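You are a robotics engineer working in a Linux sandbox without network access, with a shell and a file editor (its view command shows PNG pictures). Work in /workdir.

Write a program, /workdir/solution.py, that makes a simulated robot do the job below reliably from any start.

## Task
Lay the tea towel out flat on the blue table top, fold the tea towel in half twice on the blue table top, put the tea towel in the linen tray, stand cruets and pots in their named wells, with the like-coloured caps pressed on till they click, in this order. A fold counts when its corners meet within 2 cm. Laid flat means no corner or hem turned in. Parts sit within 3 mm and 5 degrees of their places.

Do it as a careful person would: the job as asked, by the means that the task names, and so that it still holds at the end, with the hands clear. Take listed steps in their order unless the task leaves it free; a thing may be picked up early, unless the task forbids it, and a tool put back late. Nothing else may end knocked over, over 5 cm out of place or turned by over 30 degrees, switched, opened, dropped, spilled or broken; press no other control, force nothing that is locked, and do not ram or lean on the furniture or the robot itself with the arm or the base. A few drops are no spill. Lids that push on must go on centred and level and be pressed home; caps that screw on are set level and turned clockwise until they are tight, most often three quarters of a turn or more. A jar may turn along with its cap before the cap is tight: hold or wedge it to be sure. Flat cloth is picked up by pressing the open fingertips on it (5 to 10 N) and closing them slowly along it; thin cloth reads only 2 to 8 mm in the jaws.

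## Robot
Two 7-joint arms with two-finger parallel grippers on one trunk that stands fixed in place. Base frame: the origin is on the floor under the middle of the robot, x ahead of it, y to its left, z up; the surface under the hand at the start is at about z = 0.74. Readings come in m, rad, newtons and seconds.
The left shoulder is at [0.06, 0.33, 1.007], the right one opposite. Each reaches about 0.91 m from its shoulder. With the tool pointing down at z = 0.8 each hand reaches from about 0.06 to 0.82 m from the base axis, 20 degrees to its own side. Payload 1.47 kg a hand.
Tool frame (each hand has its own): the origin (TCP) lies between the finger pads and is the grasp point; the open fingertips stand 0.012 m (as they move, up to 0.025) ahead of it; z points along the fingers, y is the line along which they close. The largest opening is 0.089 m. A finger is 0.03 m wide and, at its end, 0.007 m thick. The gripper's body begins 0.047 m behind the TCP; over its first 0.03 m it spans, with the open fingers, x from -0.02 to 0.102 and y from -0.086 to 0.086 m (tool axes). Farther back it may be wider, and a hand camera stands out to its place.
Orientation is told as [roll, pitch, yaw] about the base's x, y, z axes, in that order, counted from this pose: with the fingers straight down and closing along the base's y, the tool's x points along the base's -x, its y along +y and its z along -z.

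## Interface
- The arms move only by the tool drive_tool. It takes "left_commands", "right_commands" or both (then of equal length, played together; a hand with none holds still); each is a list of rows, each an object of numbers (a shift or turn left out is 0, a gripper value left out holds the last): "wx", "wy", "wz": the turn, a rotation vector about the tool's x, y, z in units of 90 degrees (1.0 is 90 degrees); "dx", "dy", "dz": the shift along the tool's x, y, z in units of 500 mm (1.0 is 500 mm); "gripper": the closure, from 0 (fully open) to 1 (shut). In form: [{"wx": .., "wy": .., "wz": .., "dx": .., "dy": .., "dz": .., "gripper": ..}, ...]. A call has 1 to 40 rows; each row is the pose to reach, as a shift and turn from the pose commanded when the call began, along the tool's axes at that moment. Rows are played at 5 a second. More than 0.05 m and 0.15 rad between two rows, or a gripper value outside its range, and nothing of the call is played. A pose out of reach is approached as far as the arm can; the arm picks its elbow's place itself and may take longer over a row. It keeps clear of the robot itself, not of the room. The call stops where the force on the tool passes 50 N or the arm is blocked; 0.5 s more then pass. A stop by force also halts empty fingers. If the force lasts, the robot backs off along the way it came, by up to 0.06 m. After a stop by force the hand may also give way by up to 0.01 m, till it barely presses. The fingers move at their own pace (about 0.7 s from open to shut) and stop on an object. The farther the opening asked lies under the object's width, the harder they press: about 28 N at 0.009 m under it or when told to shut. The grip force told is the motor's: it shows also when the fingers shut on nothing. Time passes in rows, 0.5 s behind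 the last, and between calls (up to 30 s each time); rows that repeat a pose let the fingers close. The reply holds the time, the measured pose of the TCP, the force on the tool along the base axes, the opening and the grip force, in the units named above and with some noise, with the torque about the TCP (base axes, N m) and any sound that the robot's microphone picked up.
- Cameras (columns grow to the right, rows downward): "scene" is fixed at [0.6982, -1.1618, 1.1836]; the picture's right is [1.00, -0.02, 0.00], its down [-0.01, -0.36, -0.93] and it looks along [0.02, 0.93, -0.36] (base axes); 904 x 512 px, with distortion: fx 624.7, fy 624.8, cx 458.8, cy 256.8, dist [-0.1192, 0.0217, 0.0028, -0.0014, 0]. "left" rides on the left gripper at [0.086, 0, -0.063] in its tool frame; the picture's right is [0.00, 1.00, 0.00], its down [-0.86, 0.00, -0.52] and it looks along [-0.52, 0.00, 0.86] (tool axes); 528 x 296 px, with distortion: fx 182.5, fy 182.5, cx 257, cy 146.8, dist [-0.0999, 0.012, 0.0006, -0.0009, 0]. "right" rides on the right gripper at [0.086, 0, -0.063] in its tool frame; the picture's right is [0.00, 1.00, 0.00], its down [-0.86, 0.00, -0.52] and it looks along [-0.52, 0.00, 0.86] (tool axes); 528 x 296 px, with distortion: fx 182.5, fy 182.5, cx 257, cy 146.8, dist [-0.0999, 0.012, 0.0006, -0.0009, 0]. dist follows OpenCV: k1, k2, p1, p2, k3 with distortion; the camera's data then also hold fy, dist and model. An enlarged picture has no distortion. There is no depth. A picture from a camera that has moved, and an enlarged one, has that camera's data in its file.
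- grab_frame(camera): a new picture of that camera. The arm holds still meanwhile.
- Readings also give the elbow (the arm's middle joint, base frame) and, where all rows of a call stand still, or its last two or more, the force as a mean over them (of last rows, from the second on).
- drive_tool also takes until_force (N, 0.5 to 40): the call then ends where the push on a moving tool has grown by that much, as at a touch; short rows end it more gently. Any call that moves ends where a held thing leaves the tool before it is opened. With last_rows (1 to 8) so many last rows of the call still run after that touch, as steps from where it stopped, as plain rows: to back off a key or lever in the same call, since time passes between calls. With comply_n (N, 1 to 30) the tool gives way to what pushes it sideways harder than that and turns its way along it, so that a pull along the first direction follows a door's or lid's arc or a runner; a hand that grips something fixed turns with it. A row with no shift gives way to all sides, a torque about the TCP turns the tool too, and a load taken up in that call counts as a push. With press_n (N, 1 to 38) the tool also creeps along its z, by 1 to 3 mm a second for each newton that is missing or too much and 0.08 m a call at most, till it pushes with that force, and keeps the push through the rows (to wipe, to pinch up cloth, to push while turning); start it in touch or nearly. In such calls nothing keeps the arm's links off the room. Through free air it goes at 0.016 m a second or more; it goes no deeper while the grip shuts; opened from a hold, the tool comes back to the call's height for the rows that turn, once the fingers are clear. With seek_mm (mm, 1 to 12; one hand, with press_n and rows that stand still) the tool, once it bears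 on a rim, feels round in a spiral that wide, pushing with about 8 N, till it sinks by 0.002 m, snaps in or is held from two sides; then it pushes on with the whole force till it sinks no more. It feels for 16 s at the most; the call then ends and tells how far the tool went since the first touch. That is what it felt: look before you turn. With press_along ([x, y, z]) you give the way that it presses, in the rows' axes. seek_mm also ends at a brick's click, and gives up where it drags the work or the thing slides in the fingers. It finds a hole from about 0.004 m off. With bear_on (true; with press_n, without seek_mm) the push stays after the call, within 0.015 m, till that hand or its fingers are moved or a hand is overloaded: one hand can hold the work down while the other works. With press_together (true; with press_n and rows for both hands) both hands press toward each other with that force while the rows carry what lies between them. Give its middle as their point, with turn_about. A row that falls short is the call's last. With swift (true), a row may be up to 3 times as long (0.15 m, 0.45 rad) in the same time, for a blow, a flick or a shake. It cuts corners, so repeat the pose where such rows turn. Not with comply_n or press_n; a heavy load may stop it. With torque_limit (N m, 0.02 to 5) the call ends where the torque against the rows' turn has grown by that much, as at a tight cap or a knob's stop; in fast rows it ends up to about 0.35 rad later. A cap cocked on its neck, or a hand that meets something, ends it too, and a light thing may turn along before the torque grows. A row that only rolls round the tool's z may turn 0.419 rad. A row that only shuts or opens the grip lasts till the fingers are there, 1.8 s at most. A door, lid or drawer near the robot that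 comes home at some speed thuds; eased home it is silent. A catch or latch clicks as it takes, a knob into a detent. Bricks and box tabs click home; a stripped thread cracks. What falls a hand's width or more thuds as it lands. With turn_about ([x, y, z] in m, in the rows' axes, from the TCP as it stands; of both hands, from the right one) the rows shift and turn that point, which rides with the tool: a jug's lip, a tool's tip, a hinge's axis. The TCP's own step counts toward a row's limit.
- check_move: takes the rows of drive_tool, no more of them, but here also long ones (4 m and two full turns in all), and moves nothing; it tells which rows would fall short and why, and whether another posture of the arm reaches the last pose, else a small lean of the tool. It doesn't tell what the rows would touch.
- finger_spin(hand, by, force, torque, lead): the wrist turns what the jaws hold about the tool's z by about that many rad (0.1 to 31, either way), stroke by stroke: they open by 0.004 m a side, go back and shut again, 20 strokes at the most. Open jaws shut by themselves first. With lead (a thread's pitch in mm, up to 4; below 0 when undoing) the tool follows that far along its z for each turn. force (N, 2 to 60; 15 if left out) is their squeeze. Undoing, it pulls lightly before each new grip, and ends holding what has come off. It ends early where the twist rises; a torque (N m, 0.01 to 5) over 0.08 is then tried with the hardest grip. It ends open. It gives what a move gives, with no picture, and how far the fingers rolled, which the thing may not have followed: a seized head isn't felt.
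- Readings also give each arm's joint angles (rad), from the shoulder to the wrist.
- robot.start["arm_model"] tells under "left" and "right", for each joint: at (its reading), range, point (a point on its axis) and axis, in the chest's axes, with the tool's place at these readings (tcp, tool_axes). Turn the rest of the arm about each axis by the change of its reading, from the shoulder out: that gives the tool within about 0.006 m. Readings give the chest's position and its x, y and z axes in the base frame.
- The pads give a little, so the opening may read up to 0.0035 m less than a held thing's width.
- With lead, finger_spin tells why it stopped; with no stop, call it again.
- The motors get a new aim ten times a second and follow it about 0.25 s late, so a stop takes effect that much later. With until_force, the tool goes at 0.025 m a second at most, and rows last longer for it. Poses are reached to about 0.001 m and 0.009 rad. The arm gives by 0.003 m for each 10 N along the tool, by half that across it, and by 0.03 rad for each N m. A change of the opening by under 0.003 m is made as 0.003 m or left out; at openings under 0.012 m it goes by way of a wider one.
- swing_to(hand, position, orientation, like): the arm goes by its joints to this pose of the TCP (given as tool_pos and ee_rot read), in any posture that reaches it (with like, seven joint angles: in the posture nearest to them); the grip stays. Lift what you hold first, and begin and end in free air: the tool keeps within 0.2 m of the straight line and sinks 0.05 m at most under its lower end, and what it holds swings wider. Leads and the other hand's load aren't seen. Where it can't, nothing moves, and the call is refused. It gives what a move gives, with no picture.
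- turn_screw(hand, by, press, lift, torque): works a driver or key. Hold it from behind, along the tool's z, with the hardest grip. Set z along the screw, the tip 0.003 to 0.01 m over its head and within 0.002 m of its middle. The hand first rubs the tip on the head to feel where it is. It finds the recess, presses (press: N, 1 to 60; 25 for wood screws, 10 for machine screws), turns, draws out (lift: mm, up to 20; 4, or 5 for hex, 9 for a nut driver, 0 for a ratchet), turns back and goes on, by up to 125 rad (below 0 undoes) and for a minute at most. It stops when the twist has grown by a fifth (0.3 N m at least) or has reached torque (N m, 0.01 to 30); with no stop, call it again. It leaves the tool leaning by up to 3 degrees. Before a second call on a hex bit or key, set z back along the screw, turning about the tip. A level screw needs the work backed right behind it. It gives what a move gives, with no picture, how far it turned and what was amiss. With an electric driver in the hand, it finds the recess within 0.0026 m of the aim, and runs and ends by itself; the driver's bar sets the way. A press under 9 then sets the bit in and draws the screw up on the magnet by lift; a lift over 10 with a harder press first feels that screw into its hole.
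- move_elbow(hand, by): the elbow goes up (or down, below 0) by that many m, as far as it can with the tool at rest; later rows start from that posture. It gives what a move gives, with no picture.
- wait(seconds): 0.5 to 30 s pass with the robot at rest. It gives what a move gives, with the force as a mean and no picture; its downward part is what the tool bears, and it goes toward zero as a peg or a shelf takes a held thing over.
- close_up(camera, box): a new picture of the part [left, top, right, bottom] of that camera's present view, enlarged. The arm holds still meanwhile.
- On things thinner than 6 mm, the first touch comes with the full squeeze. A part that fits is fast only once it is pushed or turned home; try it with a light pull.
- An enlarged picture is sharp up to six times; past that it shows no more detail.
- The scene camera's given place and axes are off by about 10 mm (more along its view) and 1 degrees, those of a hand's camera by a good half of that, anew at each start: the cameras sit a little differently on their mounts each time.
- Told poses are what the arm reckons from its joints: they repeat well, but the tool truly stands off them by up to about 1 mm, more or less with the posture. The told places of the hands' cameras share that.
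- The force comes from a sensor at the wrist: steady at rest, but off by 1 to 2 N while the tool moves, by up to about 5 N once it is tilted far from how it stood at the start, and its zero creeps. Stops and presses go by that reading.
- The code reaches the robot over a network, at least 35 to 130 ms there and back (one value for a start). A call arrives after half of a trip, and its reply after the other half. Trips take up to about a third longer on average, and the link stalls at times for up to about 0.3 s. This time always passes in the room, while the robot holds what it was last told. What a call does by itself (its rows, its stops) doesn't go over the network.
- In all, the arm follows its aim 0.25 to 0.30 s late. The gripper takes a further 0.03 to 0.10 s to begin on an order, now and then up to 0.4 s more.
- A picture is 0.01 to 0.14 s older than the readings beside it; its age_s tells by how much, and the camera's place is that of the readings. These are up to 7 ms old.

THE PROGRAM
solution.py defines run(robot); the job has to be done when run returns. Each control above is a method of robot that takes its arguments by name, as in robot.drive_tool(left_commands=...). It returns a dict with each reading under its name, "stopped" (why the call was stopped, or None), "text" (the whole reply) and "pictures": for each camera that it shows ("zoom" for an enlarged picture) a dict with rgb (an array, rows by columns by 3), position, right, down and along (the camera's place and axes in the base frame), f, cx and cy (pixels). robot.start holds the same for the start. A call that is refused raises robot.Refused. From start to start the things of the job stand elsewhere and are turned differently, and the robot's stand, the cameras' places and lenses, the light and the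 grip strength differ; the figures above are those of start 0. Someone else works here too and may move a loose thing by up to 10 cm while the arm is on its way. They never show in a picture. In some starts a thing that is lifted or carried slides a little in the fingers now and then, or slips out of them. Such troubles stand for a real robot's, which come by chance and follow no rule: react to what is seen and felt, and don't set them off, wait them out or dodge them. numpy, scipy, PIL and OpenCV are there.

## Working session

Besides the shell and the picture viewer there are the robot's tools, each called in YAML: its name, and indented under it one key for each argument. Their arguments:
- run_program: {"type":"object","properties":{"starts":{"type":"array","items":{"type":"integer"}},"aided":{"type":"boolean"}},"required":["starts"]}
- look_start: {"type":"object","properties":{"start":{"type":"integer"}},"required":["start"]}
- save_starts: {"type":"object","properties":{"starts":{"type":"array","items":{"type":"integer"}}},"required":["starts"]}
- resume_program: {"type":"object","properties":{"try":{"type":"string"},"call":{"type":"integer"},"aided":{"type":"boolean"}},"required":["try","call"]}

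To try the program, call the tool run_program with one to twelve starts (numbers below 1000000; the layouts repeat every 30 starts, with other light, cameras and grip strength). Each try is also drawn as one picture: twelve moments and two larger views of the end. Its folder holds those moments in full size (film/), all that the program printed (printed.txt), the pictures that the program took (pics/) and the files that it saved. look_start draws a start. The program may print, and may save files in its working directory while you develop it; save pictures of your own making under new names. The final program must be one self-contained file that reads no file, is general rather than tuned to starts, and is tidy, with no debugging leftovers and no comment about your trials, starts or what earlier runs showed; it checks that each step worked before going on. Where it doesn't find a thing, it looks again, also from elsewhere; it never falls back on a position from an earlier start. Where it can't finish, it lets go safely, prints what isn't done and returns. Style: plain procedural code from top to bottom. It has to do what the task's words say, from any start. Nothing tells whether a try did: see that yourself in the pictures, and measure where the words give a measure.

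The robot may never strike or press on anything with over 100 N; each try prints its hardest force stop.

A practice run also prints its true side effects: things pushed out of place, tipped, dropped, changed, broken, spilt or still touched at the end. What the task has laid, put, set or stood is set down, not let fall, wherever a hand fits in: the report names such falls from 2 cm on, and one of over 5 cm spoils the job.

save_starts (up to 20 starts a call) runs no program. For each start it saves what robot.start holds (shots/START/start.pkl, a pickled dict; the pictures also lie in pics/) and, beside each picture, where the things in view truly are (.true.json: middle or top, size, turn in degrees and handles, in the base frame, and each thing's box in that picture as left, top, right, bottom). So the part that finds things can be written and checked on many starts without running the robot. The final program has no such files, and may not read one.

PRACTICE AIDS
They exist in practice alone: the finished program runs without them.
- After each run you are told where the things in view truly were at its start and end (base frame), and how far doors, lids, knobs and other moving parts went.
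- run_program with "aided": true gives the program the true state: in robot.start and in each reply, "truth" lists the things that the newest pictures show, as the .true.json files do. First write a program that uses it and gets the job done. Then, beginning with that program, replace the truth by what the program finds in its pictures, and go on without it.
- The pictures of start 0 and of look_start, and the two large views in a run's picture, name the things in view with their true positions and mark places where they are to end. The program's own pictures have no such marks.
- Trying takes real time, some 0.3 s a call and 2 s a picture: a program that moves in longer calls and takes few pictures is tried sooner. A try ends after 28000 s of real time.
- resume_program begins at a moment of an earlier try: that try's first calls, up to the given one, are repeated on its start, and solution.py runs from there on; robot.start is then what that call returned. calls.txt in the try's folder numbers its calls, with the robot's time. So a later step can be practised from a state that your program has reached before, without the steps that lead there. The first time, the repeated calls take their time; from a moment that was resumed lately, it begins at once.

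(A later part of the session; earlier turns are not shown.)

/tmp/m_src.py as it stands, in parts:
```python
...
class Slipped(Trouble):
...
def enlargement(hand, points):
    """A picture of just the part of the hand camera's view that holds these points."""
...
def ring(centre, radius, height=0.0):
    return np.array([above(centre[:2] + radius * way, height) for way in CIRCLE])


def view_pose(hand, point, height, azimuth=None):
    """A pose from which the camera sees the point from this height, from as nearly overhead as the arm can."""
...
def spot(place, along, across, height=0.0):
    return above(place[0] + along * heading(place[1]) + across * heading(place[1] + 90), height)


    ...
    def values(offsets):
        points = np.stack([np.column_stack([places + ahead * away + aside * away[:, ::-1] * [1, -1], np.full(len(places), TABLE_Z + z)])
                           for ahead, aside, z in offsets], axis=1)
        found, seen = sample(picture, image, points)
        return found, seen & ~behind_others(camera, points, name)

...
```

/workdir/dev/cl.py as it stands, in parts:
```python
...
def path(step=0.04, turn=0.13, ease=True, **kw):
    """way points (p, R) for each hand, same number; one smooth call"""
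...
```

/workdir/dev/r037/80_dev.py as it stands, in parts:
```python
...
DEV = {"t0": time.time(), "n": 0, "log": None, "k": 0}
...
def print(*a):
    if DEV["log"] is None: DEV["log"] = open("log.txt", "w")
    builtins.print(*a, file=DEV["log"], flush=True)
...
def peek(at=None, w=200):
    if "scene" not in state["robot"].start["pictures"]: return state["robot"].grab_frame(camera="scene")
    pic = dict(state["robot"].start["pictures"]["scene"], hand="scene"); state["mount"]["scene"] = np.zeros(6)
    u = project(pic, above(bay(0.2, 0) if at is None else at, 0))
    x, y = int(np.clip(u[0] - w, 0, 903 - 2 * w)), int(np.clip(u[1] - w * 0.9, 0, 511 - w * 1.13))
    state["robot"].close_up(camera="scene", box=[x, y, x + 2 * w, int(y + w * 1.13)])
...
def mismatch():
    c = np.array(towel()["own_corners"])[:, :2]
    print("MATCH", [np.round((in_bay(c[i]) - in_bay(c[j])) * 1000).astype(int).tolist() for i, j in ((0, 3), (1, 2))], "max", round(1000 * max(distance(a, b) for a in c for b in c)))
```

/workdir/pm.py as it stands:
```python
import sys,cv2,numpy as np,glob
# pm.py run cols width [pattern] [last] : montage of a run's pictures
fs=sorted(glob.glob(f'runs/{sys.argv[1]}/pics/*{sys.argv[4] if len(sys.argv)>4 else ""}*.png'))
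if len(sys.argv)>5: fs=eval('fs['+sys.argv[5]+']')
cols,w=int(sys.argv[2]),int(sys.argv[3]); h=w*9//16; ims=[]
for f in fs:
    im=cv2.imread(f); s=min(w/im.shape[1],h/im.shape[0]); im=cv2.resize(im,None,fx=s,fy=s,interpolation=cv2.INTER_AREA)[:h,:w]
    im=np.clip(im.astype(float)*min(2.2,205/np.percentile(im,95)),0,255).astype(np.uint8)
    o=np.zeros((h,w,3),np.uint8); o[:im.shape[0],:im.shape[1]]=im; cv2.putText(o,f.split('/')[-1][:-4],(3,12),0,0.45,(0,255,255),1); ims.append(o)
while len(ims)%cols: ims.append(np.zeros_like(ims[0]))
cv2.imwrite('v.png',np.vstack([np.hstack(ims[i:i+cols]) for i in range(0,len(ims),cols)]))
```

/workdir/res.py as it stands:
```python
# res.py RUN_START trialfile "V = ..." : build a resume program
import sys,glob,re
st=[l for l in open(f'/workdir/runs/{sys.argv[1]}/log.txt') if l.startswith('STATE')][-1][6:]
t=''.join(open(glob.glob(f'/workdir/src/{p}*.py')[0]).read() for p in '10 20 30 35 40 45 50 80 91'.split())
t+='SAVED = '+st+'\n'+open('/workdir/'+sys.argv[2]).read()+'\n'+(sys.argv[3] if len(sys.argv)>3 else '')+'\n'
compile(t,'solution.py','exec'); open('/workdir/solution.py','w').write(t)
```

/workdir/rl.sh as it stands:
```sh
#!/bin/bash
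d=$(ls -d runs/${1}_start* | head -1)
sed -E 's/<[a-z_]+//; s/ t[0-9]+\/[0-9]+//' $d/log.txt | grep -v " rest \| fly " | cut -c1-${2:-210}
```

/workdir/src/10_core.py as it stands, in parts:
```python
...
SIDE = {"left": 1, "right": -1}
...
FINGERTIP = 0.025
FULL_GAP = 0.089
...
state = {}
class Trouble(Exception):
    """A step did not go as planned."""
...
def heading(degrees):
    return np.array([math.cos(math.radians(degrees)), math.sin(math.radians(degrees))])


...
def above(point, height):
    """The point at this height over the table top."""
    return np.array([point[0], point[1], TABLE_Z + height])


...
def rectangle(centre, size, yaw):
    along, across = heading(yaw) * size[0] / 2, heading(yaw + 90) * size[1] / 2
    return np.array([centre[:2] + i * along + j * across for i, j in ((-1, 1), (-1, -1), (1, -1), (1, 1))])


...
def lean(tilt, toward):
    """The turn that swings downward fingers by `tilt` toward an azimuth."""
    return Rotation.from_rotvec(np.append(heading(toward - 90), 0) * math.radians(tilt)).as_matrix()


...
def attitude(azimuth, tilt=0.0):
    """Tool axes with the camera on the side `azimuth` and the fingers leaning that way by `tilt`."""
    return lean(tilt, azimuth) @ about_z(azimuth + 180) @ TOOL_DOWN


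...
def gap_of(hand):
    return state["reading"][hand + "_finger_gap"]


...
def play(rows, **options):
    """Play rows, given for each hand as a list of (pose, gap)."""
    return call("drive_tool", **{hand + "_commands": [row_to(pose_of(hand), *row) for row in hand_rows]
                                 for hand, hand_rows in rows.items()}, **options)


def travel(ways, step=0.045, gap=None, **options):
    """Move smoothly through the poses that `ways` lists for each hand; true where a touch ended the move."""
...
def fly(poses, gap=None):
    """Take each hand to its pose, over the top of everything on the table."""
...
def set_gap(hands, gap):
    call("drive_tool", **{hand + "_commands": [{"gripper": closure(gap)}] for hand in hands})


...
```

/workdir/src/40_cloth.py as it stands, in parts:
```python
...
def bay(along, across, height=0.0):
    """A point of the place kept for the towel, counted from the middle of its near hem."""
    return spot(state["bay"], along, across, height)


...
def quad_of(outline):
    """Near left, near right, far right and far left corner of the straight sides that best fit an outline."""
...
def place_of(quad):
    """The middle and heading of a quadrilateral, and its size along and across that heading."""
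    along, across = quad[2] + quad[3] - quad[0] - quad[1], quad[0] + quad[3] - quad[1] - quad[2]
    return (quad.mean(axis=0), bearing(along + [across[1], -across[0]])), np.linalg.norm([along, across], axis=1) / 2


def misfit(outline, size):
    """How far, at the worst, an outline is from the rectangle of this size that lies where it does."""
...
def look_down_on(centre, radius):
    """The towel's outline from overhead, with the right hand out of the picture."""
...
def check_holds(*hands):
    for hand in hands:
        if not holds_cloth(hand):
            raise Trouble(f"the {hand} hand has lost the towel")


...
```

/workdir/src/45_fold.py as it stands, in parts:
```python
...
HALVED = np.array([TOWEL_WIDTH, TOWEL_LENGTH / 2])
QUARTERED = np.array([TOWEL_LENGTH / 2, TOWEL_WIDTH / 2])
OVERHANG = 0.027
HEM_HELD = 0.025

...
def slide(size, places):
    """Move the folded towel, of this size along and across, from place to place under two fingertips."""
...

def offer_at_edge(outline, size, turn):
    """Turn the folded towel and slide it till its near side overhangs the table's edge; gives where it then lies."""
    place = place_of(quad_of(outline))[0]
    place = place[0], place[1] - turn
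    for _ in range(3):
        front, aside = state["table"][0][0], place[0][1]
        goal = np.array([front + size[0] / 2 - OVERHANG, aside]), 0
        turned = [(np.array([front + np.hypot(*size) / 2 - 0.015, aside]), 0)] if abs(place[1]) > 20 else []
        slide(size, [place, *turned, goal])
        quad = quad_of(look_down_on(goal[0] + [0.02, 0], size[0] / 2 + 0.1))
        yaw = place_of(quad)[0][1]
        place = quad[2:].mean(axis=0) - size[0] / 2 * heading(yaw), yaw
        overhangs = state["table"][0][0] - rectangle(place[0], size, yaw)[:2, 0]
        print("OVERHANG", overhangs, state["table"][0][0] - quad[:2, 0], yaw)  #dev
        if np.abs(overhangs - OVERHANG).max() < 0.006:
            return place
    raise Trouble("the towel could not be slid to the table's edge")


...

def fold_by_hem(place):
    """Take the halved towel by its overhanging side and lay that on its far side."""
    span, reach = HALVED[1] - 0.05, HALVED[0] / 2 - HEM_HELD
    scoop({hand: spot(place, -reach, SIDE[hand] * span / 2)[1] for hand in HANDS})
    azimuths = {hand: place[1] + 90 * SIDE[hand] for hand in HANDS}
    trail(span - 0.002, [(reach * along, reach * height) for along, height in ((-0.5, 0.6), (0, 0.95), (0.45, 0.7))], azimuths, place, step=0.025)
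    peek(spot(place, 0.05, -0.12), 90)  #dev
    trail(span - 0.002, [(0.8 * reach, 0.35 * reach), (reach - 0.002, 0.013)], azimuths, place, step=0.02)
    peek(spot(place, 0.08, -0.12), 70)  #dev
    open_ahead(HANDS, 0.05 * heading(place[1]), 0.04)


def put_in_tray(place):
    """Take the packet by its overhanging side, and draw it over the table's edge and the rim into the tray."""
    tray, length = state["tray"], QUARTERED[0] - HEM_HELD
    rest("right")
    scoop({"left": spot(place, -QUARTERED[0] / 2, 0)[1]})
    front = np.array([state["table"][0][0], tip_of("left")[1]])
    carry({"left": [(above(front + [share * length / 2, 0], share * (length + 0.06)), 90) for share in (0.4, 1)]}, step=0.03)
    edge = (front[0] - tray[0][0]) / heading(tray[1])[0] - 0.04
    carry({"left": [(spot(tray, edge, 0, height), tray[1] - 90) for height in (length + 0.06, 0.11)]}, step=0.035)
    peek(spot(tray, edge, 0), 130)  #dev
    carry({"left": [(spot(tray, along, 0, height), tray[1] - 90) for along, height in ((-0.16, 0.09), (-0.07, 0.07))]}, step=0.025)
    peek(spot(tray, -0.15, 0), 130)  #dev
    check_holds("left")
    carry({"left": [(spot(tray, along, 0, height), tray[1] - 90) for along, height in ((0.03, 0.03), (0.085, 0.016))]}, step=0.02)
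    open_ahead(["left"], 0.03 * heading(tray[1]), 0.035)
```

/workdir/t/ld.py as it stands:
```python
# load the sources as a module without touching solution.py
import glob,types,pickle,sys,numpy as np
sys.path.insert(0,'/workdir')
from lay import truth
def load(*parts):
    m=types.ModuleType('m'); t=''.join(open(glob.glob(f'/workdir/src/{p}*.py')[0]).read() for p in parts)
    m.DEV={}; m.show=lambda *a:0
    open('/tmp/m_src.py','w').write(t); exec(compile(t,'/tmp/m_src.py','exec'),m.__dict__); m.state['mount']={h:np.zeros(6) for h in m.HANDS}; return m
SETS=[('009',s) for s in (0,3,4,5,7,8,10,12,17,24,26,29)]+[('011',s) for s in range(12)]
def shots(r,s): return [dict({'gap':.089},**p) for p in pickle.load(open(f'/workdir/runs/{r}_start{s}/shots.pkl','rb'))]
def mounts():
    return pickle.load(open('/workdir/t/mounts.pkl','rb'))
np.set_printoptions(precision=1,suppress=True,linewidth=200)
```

```bash
cd /workdir
python3 - <<'E'
p='/workdir/src/45_fold.py'; s=open(p).read()
s=s.replace("OVERHANG = 0.027\nHEM_HELD = 0.025","OVERHANG = 0.021\nHEM_HELD = 0.02\nSCOOP_LEAN = 18")
a=s.index("def offer_at_edge"); b=s.index("def fold_by_hem")
s=s[:a]+'''def offer_at_edge(outline, turn):
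    """Turn the folded towel and slide it till its near side overhangs the table's edge; gives where it then lies."""
    place, size = place_of(quad_of(outline))
    place, size = (place[0], place[1] - turn), size[::-1] if turn else size
    for _ in range(3):
        front, aside = state["table"][0][0], place[0][1]
        goal = np.array([front + size[0] / 2 - OVERHANG, aside]), 0
        turned = [(np.array([front + np.hypot(*size) / 2 - 0.015, aside]), 0)] if abs(place[1]) > 20 else []
        slide(size, [place, *turned, goal])
        quad = quad_of(look_down_on(goal[0] + [0.02, 0], size[0] / 2 + 0.1))
        yaw = place_of(quad)[0][1]
        place = quad[2:].mean(axis=0) - size[0] / 2 * heading(yaw), yaw
        overhangs = state["table"][0][0] - rectangle(place[0], size, yaw)[:2, 0]
        print("OVERHANG", overhangs, size, yaw)  #dev
        if np.abs(overhangs - OVERHANG).max() < 0.005:
            return place, size
    raise Trouble("the towel could not be slid to the table's edge")


def scoop_pose(hand, aside, ahead, height, gap, tilt=SCOOP_LEAN):
    """The forward leaning pose with the lower fingertip at this place before the table's edge."""
    axes = lean(tilt, 0) @ attitude(90 * SIDE[hand])
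    fingers = FINGERTIP - 0.013 * (gap / FULL_GAP) ** 3.8
    return above((state["table"][0][0] + ahead, aside), height) - SIDE[hand] * gap / 2 * axes[:, 1] * DEV["sgn"] - fingers * axes[:, 2], axes


def scoop(asides):
    """Slip a finger of each hand under the overhanging side, raise that and close the jaws on all its layers."""
    wide = 0.084
    DEV["sgn"] = -np.sign(attitude(90)[0, 1])
    fly({hand: scoop_pose(hand, aside, -0.03, 0.04, wide, 0) for hand, aside in asides.items()}, gap=wide)
    travel({hand: [scoop_pose(hand, aside, -0.035, 0.01, wide), scoop_pose(hand, aside, -0.03, -0.018, wide)]
            for hand, aside in asides.items()}, step=0.025)
    way = [(-0.02, -0.018), (-0.014, -0.018), (-0.01, -0.017), (-0.009, -0.011), (-0.007, -0.004), (-0.003, 0.002), (0.002, 0.006)]
    way = [(*station, wide) for station in way] + [(0.005 + 0.002 * share, 0.009, (1 - share) * wide) for share in np.linspace(0, 1, 8)]
    DEV.get("half") and (play({hand: [(scoop_pose(hand, aside, *station), station[2]) for station in way[:7]] for hand, aside in asides.items()}), peek([state["table"][0][0], min(asides.values())], 60), way.__delitem__(slice(0, 7)))  #dev
    play({hand: [(scoop_pose(hand, aside, *station), station[2]) for station in way] for hand, aside in asides.items()})
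    set_gap(list(asides), 0.0)
    print("GRIP", [gap_of(hand) for hand in asides]); peek([state["table"][0][0], min(asides.values())], 60)  #dev
    check_holds(*asides)


'''+s[b:]
s=s.replace('''def fold_by_hem(place):''','''def fold_by_hem(place, size):''').replace("span, reach = HALVED[1] - 0.05, HALVED[0] / 2 - HEM_HELD","span, reach = size[1] - 0.05, size[0] / 2 - HEM_HELD")
s=s.replace('''def put_in_tray(place):''','''def put_in_tray(place, size):''').replace("QUARTERED[0] - HEM_HELD","size[0] - HEM_HELD").replace("-QUARTERED[0] / 2","-size[0] / 2")
open(p,'w').write(s)
E
cat > t/f5.py <<'E'
def trial():
    DEV["joints"] = 1; DEV["half"] = 1
    outline = look_down_on(bay(0.15, 0), 0.26)
    place, size = offer_at_edge(outline, 0)
    fold_by_hem(place, size)
    mismatch(); peek(spot(place, 0.08, -0.12), 70)
    outline = look_down_on(spot(place, 0.08, 0), 0.22); misfit(outline, QUARTERED[::-1])
    place, size = offer_at_edge(outline, 90); mismatch()
    put_in_tray(place, size)
    fly({"left": view_pose("left", state["tray"][0] - [0, 0.08], 0.4, 0)})
    enlargement("left", ring(state["tray"][0], 0.2)); mismatch()
E
python3 - <<'E'
import sys; sys.path.insert(0,'/workdir/t')
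from ld import *
m=load(10); print(m.attitude(90), m.attitude(-90))
E
python3 res.py 037_start2 t/f5.py
```

```text
[[ 0.  1.  0.]
 [ 1. -0.  0.]
 [ 0.  0. -1.]] [[-0. -1.  0.]
 [-1.  0.  0.]
 [ 0.  0. -1.]]
```

resume_program:
  try: "037_start2"
  call: 159
  aided: true

```text
start 2: the program ran to its end; ended at 439 s after 65 calls; force stops 0; side effects: tea towel is still touched; picture: runs/048_start2/film.png
truly, at the start (base frame, m): tea towel middle [0.581, -0.034, 0.762], its own corners [[0.698, -0.042, 0.741], [0.631, 0.011, 0.741], [0.455, -0.114, 0.741], [0.541, -0.016, 0.796]], 19% lying open; blue table top top [0.68, 0.0, 0.74], turned 90.0 degrees; linen tray top [0.63, 0.384, 0.745], turned 176.0 degrees; wooden cruet stand middle [0.738, -0.421, 0.752], turned 144.0 degrees; oil cruet middle [0.618, -0.153, 0.791], turned -157.0 degrees; vinegar cruet middle [0.442, -0.494, 0.791], turned 171.0 degrees; salt pot middle [0.415, -0.425, 0.77], turned 157.0 degrees; pepper pot middle [0.45, -0.314, 0.77], turned -113.0 degrees; green cruet cap middle [0.458, -0.241, 0.75], turned -139.0 degrees; purple cruet cap middle [0.523, -0.406, 0.75], turned 154.0 degrees; red thumb nut middle [0.47, -0.64, 0.748], turned 90.0 degrees; red thumb nut middle [0.56, -0.64, 0.748], turned 90.0 degrees; silver trough middle [0.45, -0.703, 0.748], turned -90.0 degrees; linen tray middle [0.63, 0.384, 0.765], turned 176.0 degrees
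truly, at the end (base frame, m): tea towel middle [0.386, 0.144, 0.923], its own corners [[0.437, 0.189, 0.81], [0.439, 0.176, 0.806], [0.444, 0.186, 0.803], [0.439, 0.185, 0.81]], 6% lying open; blue table top top [0.68, 0.0, 0.74], turned 90.0 degrees; wooden cruet stand middle [0.738, -0.421, 0.752], turned 144.0 degrees; oil cruet middle [0.621, -0.32, 0.791], turned -172.0 degrees; vinegar cruet middle [0.442, -0.494, 0.791], turned 171.0 degrees; salt pot middle [0.415, -0.425, 0.77], turned 157.0 degrees; pepper pot middle [0.45, -0.314, 0.77], turned -113.0 degrees; green cruet cap middle [0.458, -0.241, 0.75], turned -139.0 degrees; purple cruet cap middle [0.523, -0.406, 0.75], turned 154.0 degrees; red thumb nut middle [0.47, -0.64, 0.748], turned 90.0 degrees; silver trough middle [0.45, -0.703, 0.748], turned -90.0 degrees; red thumb nut middle [0.56, -0.64, 0.748], turned 90.0 degrees
```

```bash
cd /workdir && ./rl.sh 048 300 | sed -E 's/ E\[[^]]*\]//g' | grep -v " rise "; python3 pm.py 048_start2 3 600 zoom -15:
```

```text
1 resume C[[314,-118,1],[-4,-106,2],[-5,-108,4],[310,-121,4]] o0.50
LOOK [[314, -118], [-4, -106], [-5, -108], [310, -121]] 0.5
FRONT 111 0.3312499999999998
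9 slide L[410,83,772] F[0,0,0] g0.0/21 J[8,15,27,137,-14,30,88] R[618,-81,772] F[0,0,0] g0.0/23 J[21,41,4,92,-4,47,-16] C[[314,-118,1],[-4,-106,2],[-5,-108,4],[310,-121,4]] o0.50
10 slide L[360,78,766] F[1,0,4] g0.0/21 J[10,10,28,145,-12,26,93] R[577,-74,766] F[1,0,3] g0.0/23 J[22,36,5,103,-4,42,-16] C[[277,-111,1],[-36,-115,2],[-37,-117,4],[273,-114,4]] o0.51
LOOK [[277, -111], [-36, -115], [-37, -117], [273, -114]] 0.52
FRONT 99 0.3299999999999996
OVERHANG [0.015 0.015] [0.317 0.234] 0.15850637081055152
19 slide L[365,79,772] F[0,0,0] g0.0/19 J[8,10,30,144,-11,27,92] R[581,-74,771] F[0,0,0] g0.0/23 J[22,36,5,101,-4,43,-16] C[[277,-111,1],[-36,-115,2],[-37,-117,4],[273,-114,4]] o0.52
20 slide L[359,80,767] F[1,0,2] g0.0/19 J[8,10,30,145,-12,26,94] R[577,-74,767] F[1,0,4] g0.0/23 J[22,36,5,102,-5,43,-16] C[[273,-111,1],[-41,-115,0],[-42,-117,2],[269,-115,4]] o0.51
LOOK [[272, -111], [-41, -114], [-42, -117], [269, -115]] 0.51
FRONT 104 0.33024999999999943
OVERHANG [0.021 0.02 ] [0.317 0.234] 0.23915654584746623
29 scoop L[336,94,749] F[0,0,0] g84.0/0 J[-70,-16,121,161,4,0,139] R[336,-90,749] F[0,0,1] g83.6/0 J[-69,-17,121,160,8,0,136] C[[272,-111,1],[-41,-114,0],[-42,-117,1],[269,-115,4]] o0.51
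30 scoop L[368,94,773] F[0,0,0] g84.0/0 J[-65,-14,111,157,2,5,136] R[368,-90,773] F[-1,-1,0] g83.6/0 J[-66,-15,112,156,6,6,133] C[[272,-111,1],[-28,-111,26],[-27,-113,28],[269,-115,4]] o0.49
32 scoop L[329,94,773] F[0,-1,1] g3.2/3 J[-44,-15,96,162,4,5,139] R[331,-89,774] F[1,-1,5] g2.7/28 J[-45,-16,98,162,8,5,137] C[[271,-98,1],[-25,-106,31],[-25,-108,35],[266,-101,4]] o0.47
33 set_gap L[329,94,773] F[0,-1,1] g3.2/3 J[-44,-14,96,162,4,5,139] R[331,-89,774] F[1,-1,5] g2.7/28 J[-45,-16,98,162,8,5,137] C[[271,-98,1],[-25,-106,31],[-25,-108,35],[266,-101,4]] o0.47
GRIP [0.0032, 0.0027]
35 trail L[530,94,861] F[0,-1,0] g2.4/28 J[-21,27,53,112,-27,54,136] R[530,-88,859] F[0,0,0] g2.7/28 J[-21,30,54,111,-29,56,137] C[[271,-98,1],[173,-105,117],[174,-107,120],[267,-101,5]] o0.28
37 trail L[605,94,780] F[0,-1,3] g2.7/28 J[-10,46,42,95,-37,53,136] R[605,-87,779] F[0,0,1] g2.7/28 J[-10,47,43,94,-39,54,137] C[[274,-98,1],[248,-104,37],[249,-106,40],[269,-100,8]] o0.24
39 open_ahead L[654,95,778] F[0,0,0] g39.6/0 J[-6,53,39,81,-36,59,131] R[655,-87,778] F[0,0,0] g39.6/0 J[-6,55,42,79,-39,61,132] C[[274,-98,1],[276,-109,5],[282,-109,2],[270,-101,2]] o0.26
MATCH [[4, 3], [-6, 0]] max 14
LOOK [[274, -98], [276, -109], [282, -109], [270, -101]] 0.26
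FRONT 201 0.33049999999999924
FIT [161. 244.] [ 1.  1.  1. 12.] [-10.   8.]
47 slide L[591,83,773] F[0,-1,1] g0.0/20 J[-8,44,39,98,-35,50,3] R[516,-65,772] F[0,0,1] g0.0/23 J[15,28,16,115,-12,38,81] C[[274,-98,1],[276,-109,5],[282,-109,2],[270,-101,2]] o0.26
48 slide L[360,50,769] F[1,0,2] g0.0/20 J[10,13,31,141,-16,28,100] R[504,-31,769] F[0,0,2] g0.0/22 J[5,33,31,112,-26,41,6] C[[188,77,1],[198,81,4],[200,87,1],[190,74,2]] o0.26
LOOK [[188, 77], [198, 81], [199, 87], [190, 74]] 0.27
FRONT 134 0.32924999999999904
OVERHANG [0.017 0.021] [0.244 0.161] -1.3854529057254745
MATCH [[-2, 3], [-1, -6]] max 16
57 scoop L[335,11,749] F[0,0,1] g84.0/0 J[109,24,-49,148,14,8,140] C[[188,77,1],[198,81,4],[199,87,1],[190,74,2]] o0.27
58 scoop L[367,11,774] F[0,0,0] g84.0/0 J[108,22,-54,145,11,12,137] C[[188,77,1],[198,81,4],[199,87,1],[190,74,2]] o0.26
60 scoop L[329,12,772] F[1,0,1] g3.2/28 J[120,21,-61,149,10,11,143] C[[183,78,1],[191,84,4],[193,89,1],[185,75,2]] o0.24
61 set_gap L[328,11,772] F[0,-1,1] g3.2/28 J[120,21,-61,149,10,11,143] C[[183,78,1],[191,84,4],[192,89,1],[185,75,2]] o0.25
GRIP [0.0032]
63 put_in_tray L[442,10,1049] F[0,0,0] g3.2/28 J[107,10,-73,99,10,78,122] C[[56,72,71],[70,71,66],[65,79,64],[62,72,71]] o0.06
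64 put_in_tray L[389,146,1049] F[0,0,0] g3.2/28 J[98,-37,-51,122,-29,85,82] STOP stopped in row 11 (left hand): the arm was blocked (forearm on something outside); the com C[[88,180,69],[91,166,66],[96,175,63],[90,175,70]] o0.06
TROUBLE stopped in row 11 (left hand): the arm was blocked (forearm on something outside); the commanded pose is now the measured one
```

View /workdir/v.png

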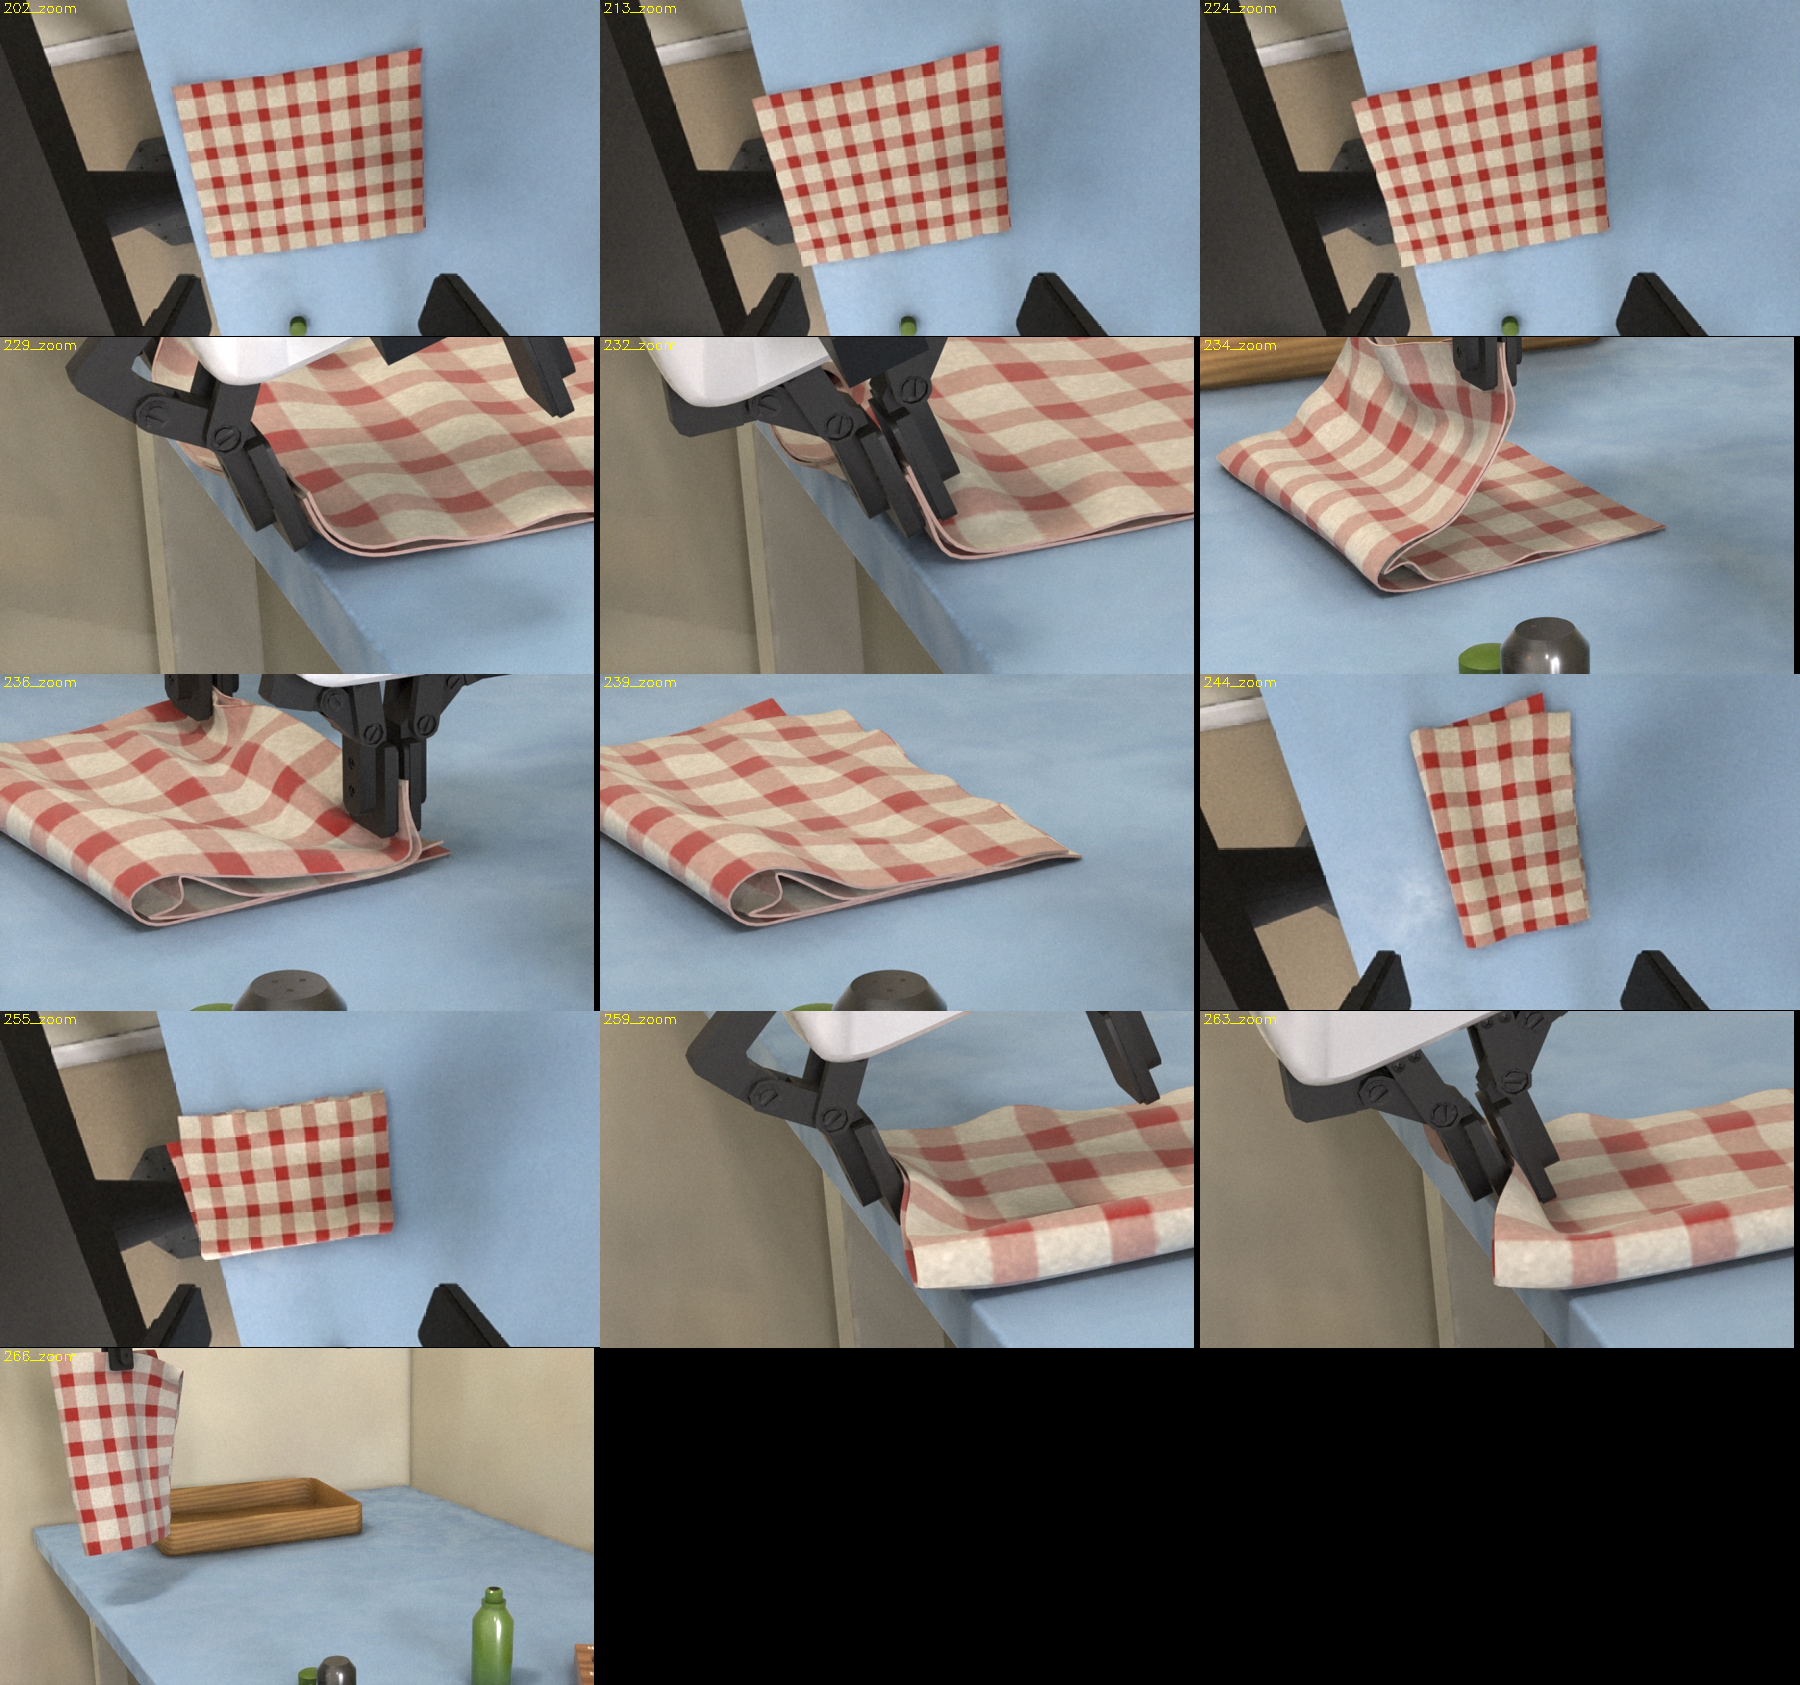

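```bash
cd /workdir && wc -l src/*.py && cat src/10_core.py
```

```text
  280 src/10_core.py
  103 src/20_see.py
  294 src/30_find.py
  101 src/35_survey.py
  408 src/40_cloth.py
  108 src/45_fold.py
  406 src/50_items.py
   62 src/80_dev.py
   55 src/90_exp.py
   20 src/91_res.py
   17 src/93_slip.py
   22 src/94_probe.py
 1876 total
"""Spread, fold and put away the tea towel, then fill the cruet stand and cap the cruets."""
import itertools
import math

import cv2
import numpy as np
from scipy import ndimage
from scipy.optimize import least_squares
from scipy.spatial.transform import Rotation

HANDS = ("left", "right")
SIDE = {"left": 1, "right": -1}
OTHER = {"left": "right", "right": "left"}
SHOULDER = {"left": np.array([0.06, 0.33, 1.007]), "right": np.array([0.06, -0.33, 1.007])}
REST = {"left": [0.42, 0.3, 1.12], "right": [0.37, -0.52, 1.12]}
UP = np.array([0.0, 0.0, 1.0])
CIRCLE = np.array([(math.cos(angle), math.sin(angle)) for angle in np.radians(np.arange(0, 360, 20))])
TOOL_DOWN = np.diag([-1.0, 1.0, -1.0])
CAMERA_IN_TOOL = np.array([0.086, 0.0, -0.063])
CAMERA_PITCH = 31.1
FINGERTIP = 0.025
FULL_GAP = 0.089
TABLE_Z = 0.74
SAFE_HEIGHT = 0.135

state = {}


class Trouble(Exception):
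    """A step did not go as planned."""


class Slipped(Trouble):
    """What a hand held has left it."""


# ---------------------------------------------------------------- geometry

def unit(vector):
    return np.asarray(vector, float) / (np.linalg.norm(vector) + 1e-12)


def heading(degrees):
    return np.array([math.cos(math.radians(degrees)), math.sin(math.radians(degrees))])


def bearing(vector):
    return math.degrees(math.atan2(vector[1], vector[0]))


def wrap(degrees, period=360):
    return (degrees + period / 2) % period - period / 2


def above(point, height):
    """The point at this height over the table top."""
    return np.array([point[0], point[1], TABLE_Z + height])


def distance(a, b):
    return float(np.linalg.norm(np.asarray(a)[:2] - np.asarray(b)[:2]))


def rectangle(centre, size, yaw):
    along, across = heading(yaw) * size[0] / 2, heading(yaw + 90) * size[1] / 2
    return np.array([centre[:2] + i * along + j * across for i, j in ((-1, 1), (-1, -1), (1, -1), (1, 1))])


def separation(first, second):
    """The gap between two convex outlines; below zero where they overlap."""
    gaps = []
    for one, two in ((first, second), (second, first)):
        for a, b in zip(one, np.roll(one, -1, axis=0)):
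            if distance(a, b) > 1e-9:
                normal = unit([b[1] - a[1], a[0] - b[0]])
                normal *= np.sign(normal @ (a - one.mean(axis=0)))
                gaps.append(((two - a) @ normal).min())
    return max(gaps)


def lean(tilt, toward):
    """The turn that swings downward fingers by `tilt` toward an azimuth."""
    return Rotation.from_rotvec(np.append(heading(toward - 90), 0) * math.radians(tilt)).as_matrix()


def about_z(degrees):
    return Rotation.from_euler("z", degrees, degrees=True).as_matrix()


def attitude(azimuth, tilt=0.0):
    """Tool axes with the camera on the side `azimuth` and the fingers leaning that way by `tilt`."""
    return lean(tilt, azimuth) @ about_z(azimuth + 180) @ TOOL_DOWN


def camera_side(axes):
    """The azimuth of the hand's camera once the lean is taken out."""
    return bearing(Rotation.align_vectors([[0, 0, -1.0]], [axes[:, 2]])[0].apply(axes[:, 0]))


def outward(hand, point):
    return bearing(np.asarray(point)[:2] - SHOULDER[hand][:2])


def wrist_offset(hand, pose):
    """From the shoulder to the wrist, for a pose of the tool."""
    along = pose[1][:, 2]
    offset = pose[0] - 0.247 * along - SHOULDER[hand]
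    return offset - 0.076 * unit(offset - along * (offset @ along))


def too_far(hand, pose, limit=0.615):
    return np.linalg.norm(wrist_offset(hand, pose)) > limit


def too_near(hand, pose):
    offset = wrist_offset(hand, pose)
    return offset[:2] @ heading(outward(hand, pose[0])) < 0.19 - max(0.0, offset[2] - 0.15) / 2


def tip_pose(hand, tip, azimuth, tilt=0, level=False):
    """The pose with the shut fingertips at `tip`, leaning outward by `tilt` or as far as the reach asks.

    With `level` both fingertips stay equally high."""
    toward = outward(hand, tip)
    if level:
        toward = azimuth if abs(wrap(azimuth - toward)) <= 90 else azimuth + 180

    def leaning(angle):
        axes = lean(angle, toward) @ attitude(azimuth)
        return np.asarray(tip) - FINGERTIP * axes[:, 2], axes

    def stretch(angle):
        return np.linalg.norm(wrist_offset(hand, leaning(angle)))

    while too_far(hand, leaning(tilt)) and tilt < 85 and stretch(tilt + 1) < stretch(tilt) - 0.0004:
        tilt += 1
    while too_near(hand, leaning(tilt)) and tilt > -25:
        tilt -= 1
    return leaning(tilt)


def raised(pose, height):
    return pose[0] + [0, 0, height], pose[1]


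# ---------------------------------------------------------------- moving

def call(control, **arguments):
    """Use a control that moves or waits, and keep its readings."""
    state["reading"] = getattr(state["robot"], control)(**arguments)
    return state["reading"]


def pose_of(hand):
    reading = state["reading"]
    axes = Rotation.from_euler("xyz", reading[hand + "_ee_rot"]).as_matrix() @ TOOL_DOWN
    return np.array(reading[hand + "_tool_pos"], float), axes


def tip_of(hand):
    position, axes = pose_of(hand)
    return position + FINGERTIP * axes[:, 2]


def azimuth_of(hand):
    return camera_side(pose_of(hand)[1])


def gap_of(hand):
    return state["reading"][hand + "_finger_gap"]


def closure(gap):
    return float(np.clip(1 - gap / FULL_GAP, 0, 1))


def row_to(origin, pose, gap=None):
    shift = origin[1].T @ (pose[0] - origin[0]) / 0.5
    turn = Rotation.from_matrix(origin[1].T @ pose[1]).as_rotvec() / (math.pi / 2)
    row = dict(zip(("dx", "dy", "dz", "wx", "wy", "wz"), map(float, np.append(shift, turn))))
    if gap is not None:
        row["gripper"] = closure(gap)
    return row


def between(a, b, share):
    """A pose on the way from one to another; the camera never swings round past the robot's side."""
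    spin = camera_side(b[1]) - camera_side(a[1])
    turn = Rotation.from_matrix((about_z(spin) @ a[1]).T @ b[1]).as_rotvec()
    return a[0] + share * (b[0] - a[0]), about_z(share * spin) @ a[1] @ Rotation.from_rotvec(share * turn).as_matrix()


def rows_needed(a, b, step):
    turns = [between(a, b, share)[1] for share in np.linspace(0, 1, 4)]
    turn = 3 * max(Rotation.from_matrix(one.T @ two).magnitude() for one, two in zip(turns, turns[1:]))
    return max(np.linalg.norm(b[0] - a[0]) / step, turn / 0.135, 1e-6)


def play(rows, **options):
    """Play rows, given for each hand as a list of (pose, gap)."""
    return call("drive_tool", **{hand + "_commands": [row_to(pose_of(hand), *row) for row in hand_rows]
                                 for hand, hand_rows in rows.items()}, **options)


def travel(ways, step=0.045, gap=None, **options):
    """Move smoothly through the poses that `ways` lists for each hand; true where a touch ended the move."""
    ways = {hand: [pose_of(hand)] + list(way) for hand, way in ways.items()}
    legs = max(len(way) for way in ways.values()) - 1
    ways = {hand: way + [way[-1]] * (legs + 1 - len(way)) for hand, way in ways.items()}
    marks = np.cumsum([0] + [max(rows_needed(way[i], way[i + 1], step) for way in ways.values()) for i in range(legs)])
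    pace = np.concatenate([[0.5], np.ones(max(0, math.ceil(marks[-1] - 1.25))), [0.5, 0.25]])
    if marks[-1] < 0.5:
        pace = np.ones(1)
    stations = np.interp(np.cumsum(pace) / pace.sum() * marks[-1], marks, np.arange(legs + 1))
    for first in range(0, len(stations), 40):
        rows = {hand: [] for hand in ways}
        for station in stations[first:first + 40]:
            leg = min(int(station), legs - 1)
            for hand, way in ways.items():
                rows[hand].append((between(way[leg], way[leg + 1], station - leg), gap))
        stopped = play(rows, **options)["stopped"]
        if stopped and "until_force" in options and "as much as was asked" in stopped:
            return True
        if stopped:
            raise (Slipped if "left the tool" in stopped else Trouble)(stopped)
        for hand in ways:
            if np.linalg.norm(pose_of(hand)[0] - rows[hand][-1][0][0]) > 0.015:
                raise Trouble(f"the {hand} hand did not get where it was sent")
    return False


def ease_off(hands, force):
    """After a push the arm still aims into the work, by more the harder it pushed: take that back."""
    play({hand: [(raised(pose_of(hand), 0.004 + 0.0008 * force), None)] for hand in hands})


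def carry(routes, **options):
    """Lead the fingertips along straight legs; `routes` lists (tip, azimuth) for each hand."""
    routes = {hand: [(tip_of(hand), azimuth_of(hand))] + list(route) for hand, route in routes.items()}
    ways = {hand: [] for hand in routes}
    for leg in range(max(len(route) for route in routes.values()) - 1):
        ends = {hand: (route[min(leg, len(route) - 1)], route[min(leg + 1, len(route) - 1)])
                for hand, route in routes.items()}
        pieces = 1 + int(max(np.linalg.norm(b[0] - a[0]) / 0.12 + abs(b[1] - a[1]) / 90 for a, b in ends.values()))
        for share in np.arange(1, pieces + 1) / pieces:
            for hand, (a, b) in ends.items():
                ways[hand].append(tip_pose(hand, a[0] + share * (b[0] - a[0]), a[1] + share * (b[1] - a[1])))
    return travel(ways, **options)


def fly(poses, gap=None):
    """Take each hand to its pose, over the top of everything on the table."""
    def high(pose):
        return raised(pose, max(0.0, TABLE_Z + SAFE_HEIGHT - pose[0][2] - FINGERTIP * pose[1][2, 2]))

    rise(poses, SAFE_HEIGHT)
    travel({hand: [high(pose), pose] for hand, pose in poses.items()}, gap=gap)


def set_gap(hands, gap):
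    call("drive_tool", **{hand + "_commands": [{"gripper": closure(gap)}] for hand in hands})


def rise(hands, height):
    """Lift the hands straight up till their fingertips are at least this high."""
    poses = {hand: raised(pose_of(hand), TABLE_Z + height - tip_of(hand)[2])
             for hand in hands if tip_of(hand)[2] < TABLE_Z + height - 0.01}
    if poses:
        travel({hand: [tip_pose(hand, above(tip_of(hand), height), azimuth_of(hand)) if too_far(hand, pose) else pose]
                for hand, pose in poses.items()})


def rest(hand):
    """Take an empty hand out of the way, with the arm in the posture that reaches all over the table."""
    if np.linalg.norm(pose_of(hand)[0] - REST[hand]) > 0.01:
        rise([hand], 0.2)
        call("swing_to", hand=hand, position=REST[hand], like=[0, -0.3, 0, 1.9, 0, 1.3, 0],
             orientation=Rotation.from_matrix(attitude(0, 5) @ TOOL_DOWN).as_euler("xyz").tolist())
```

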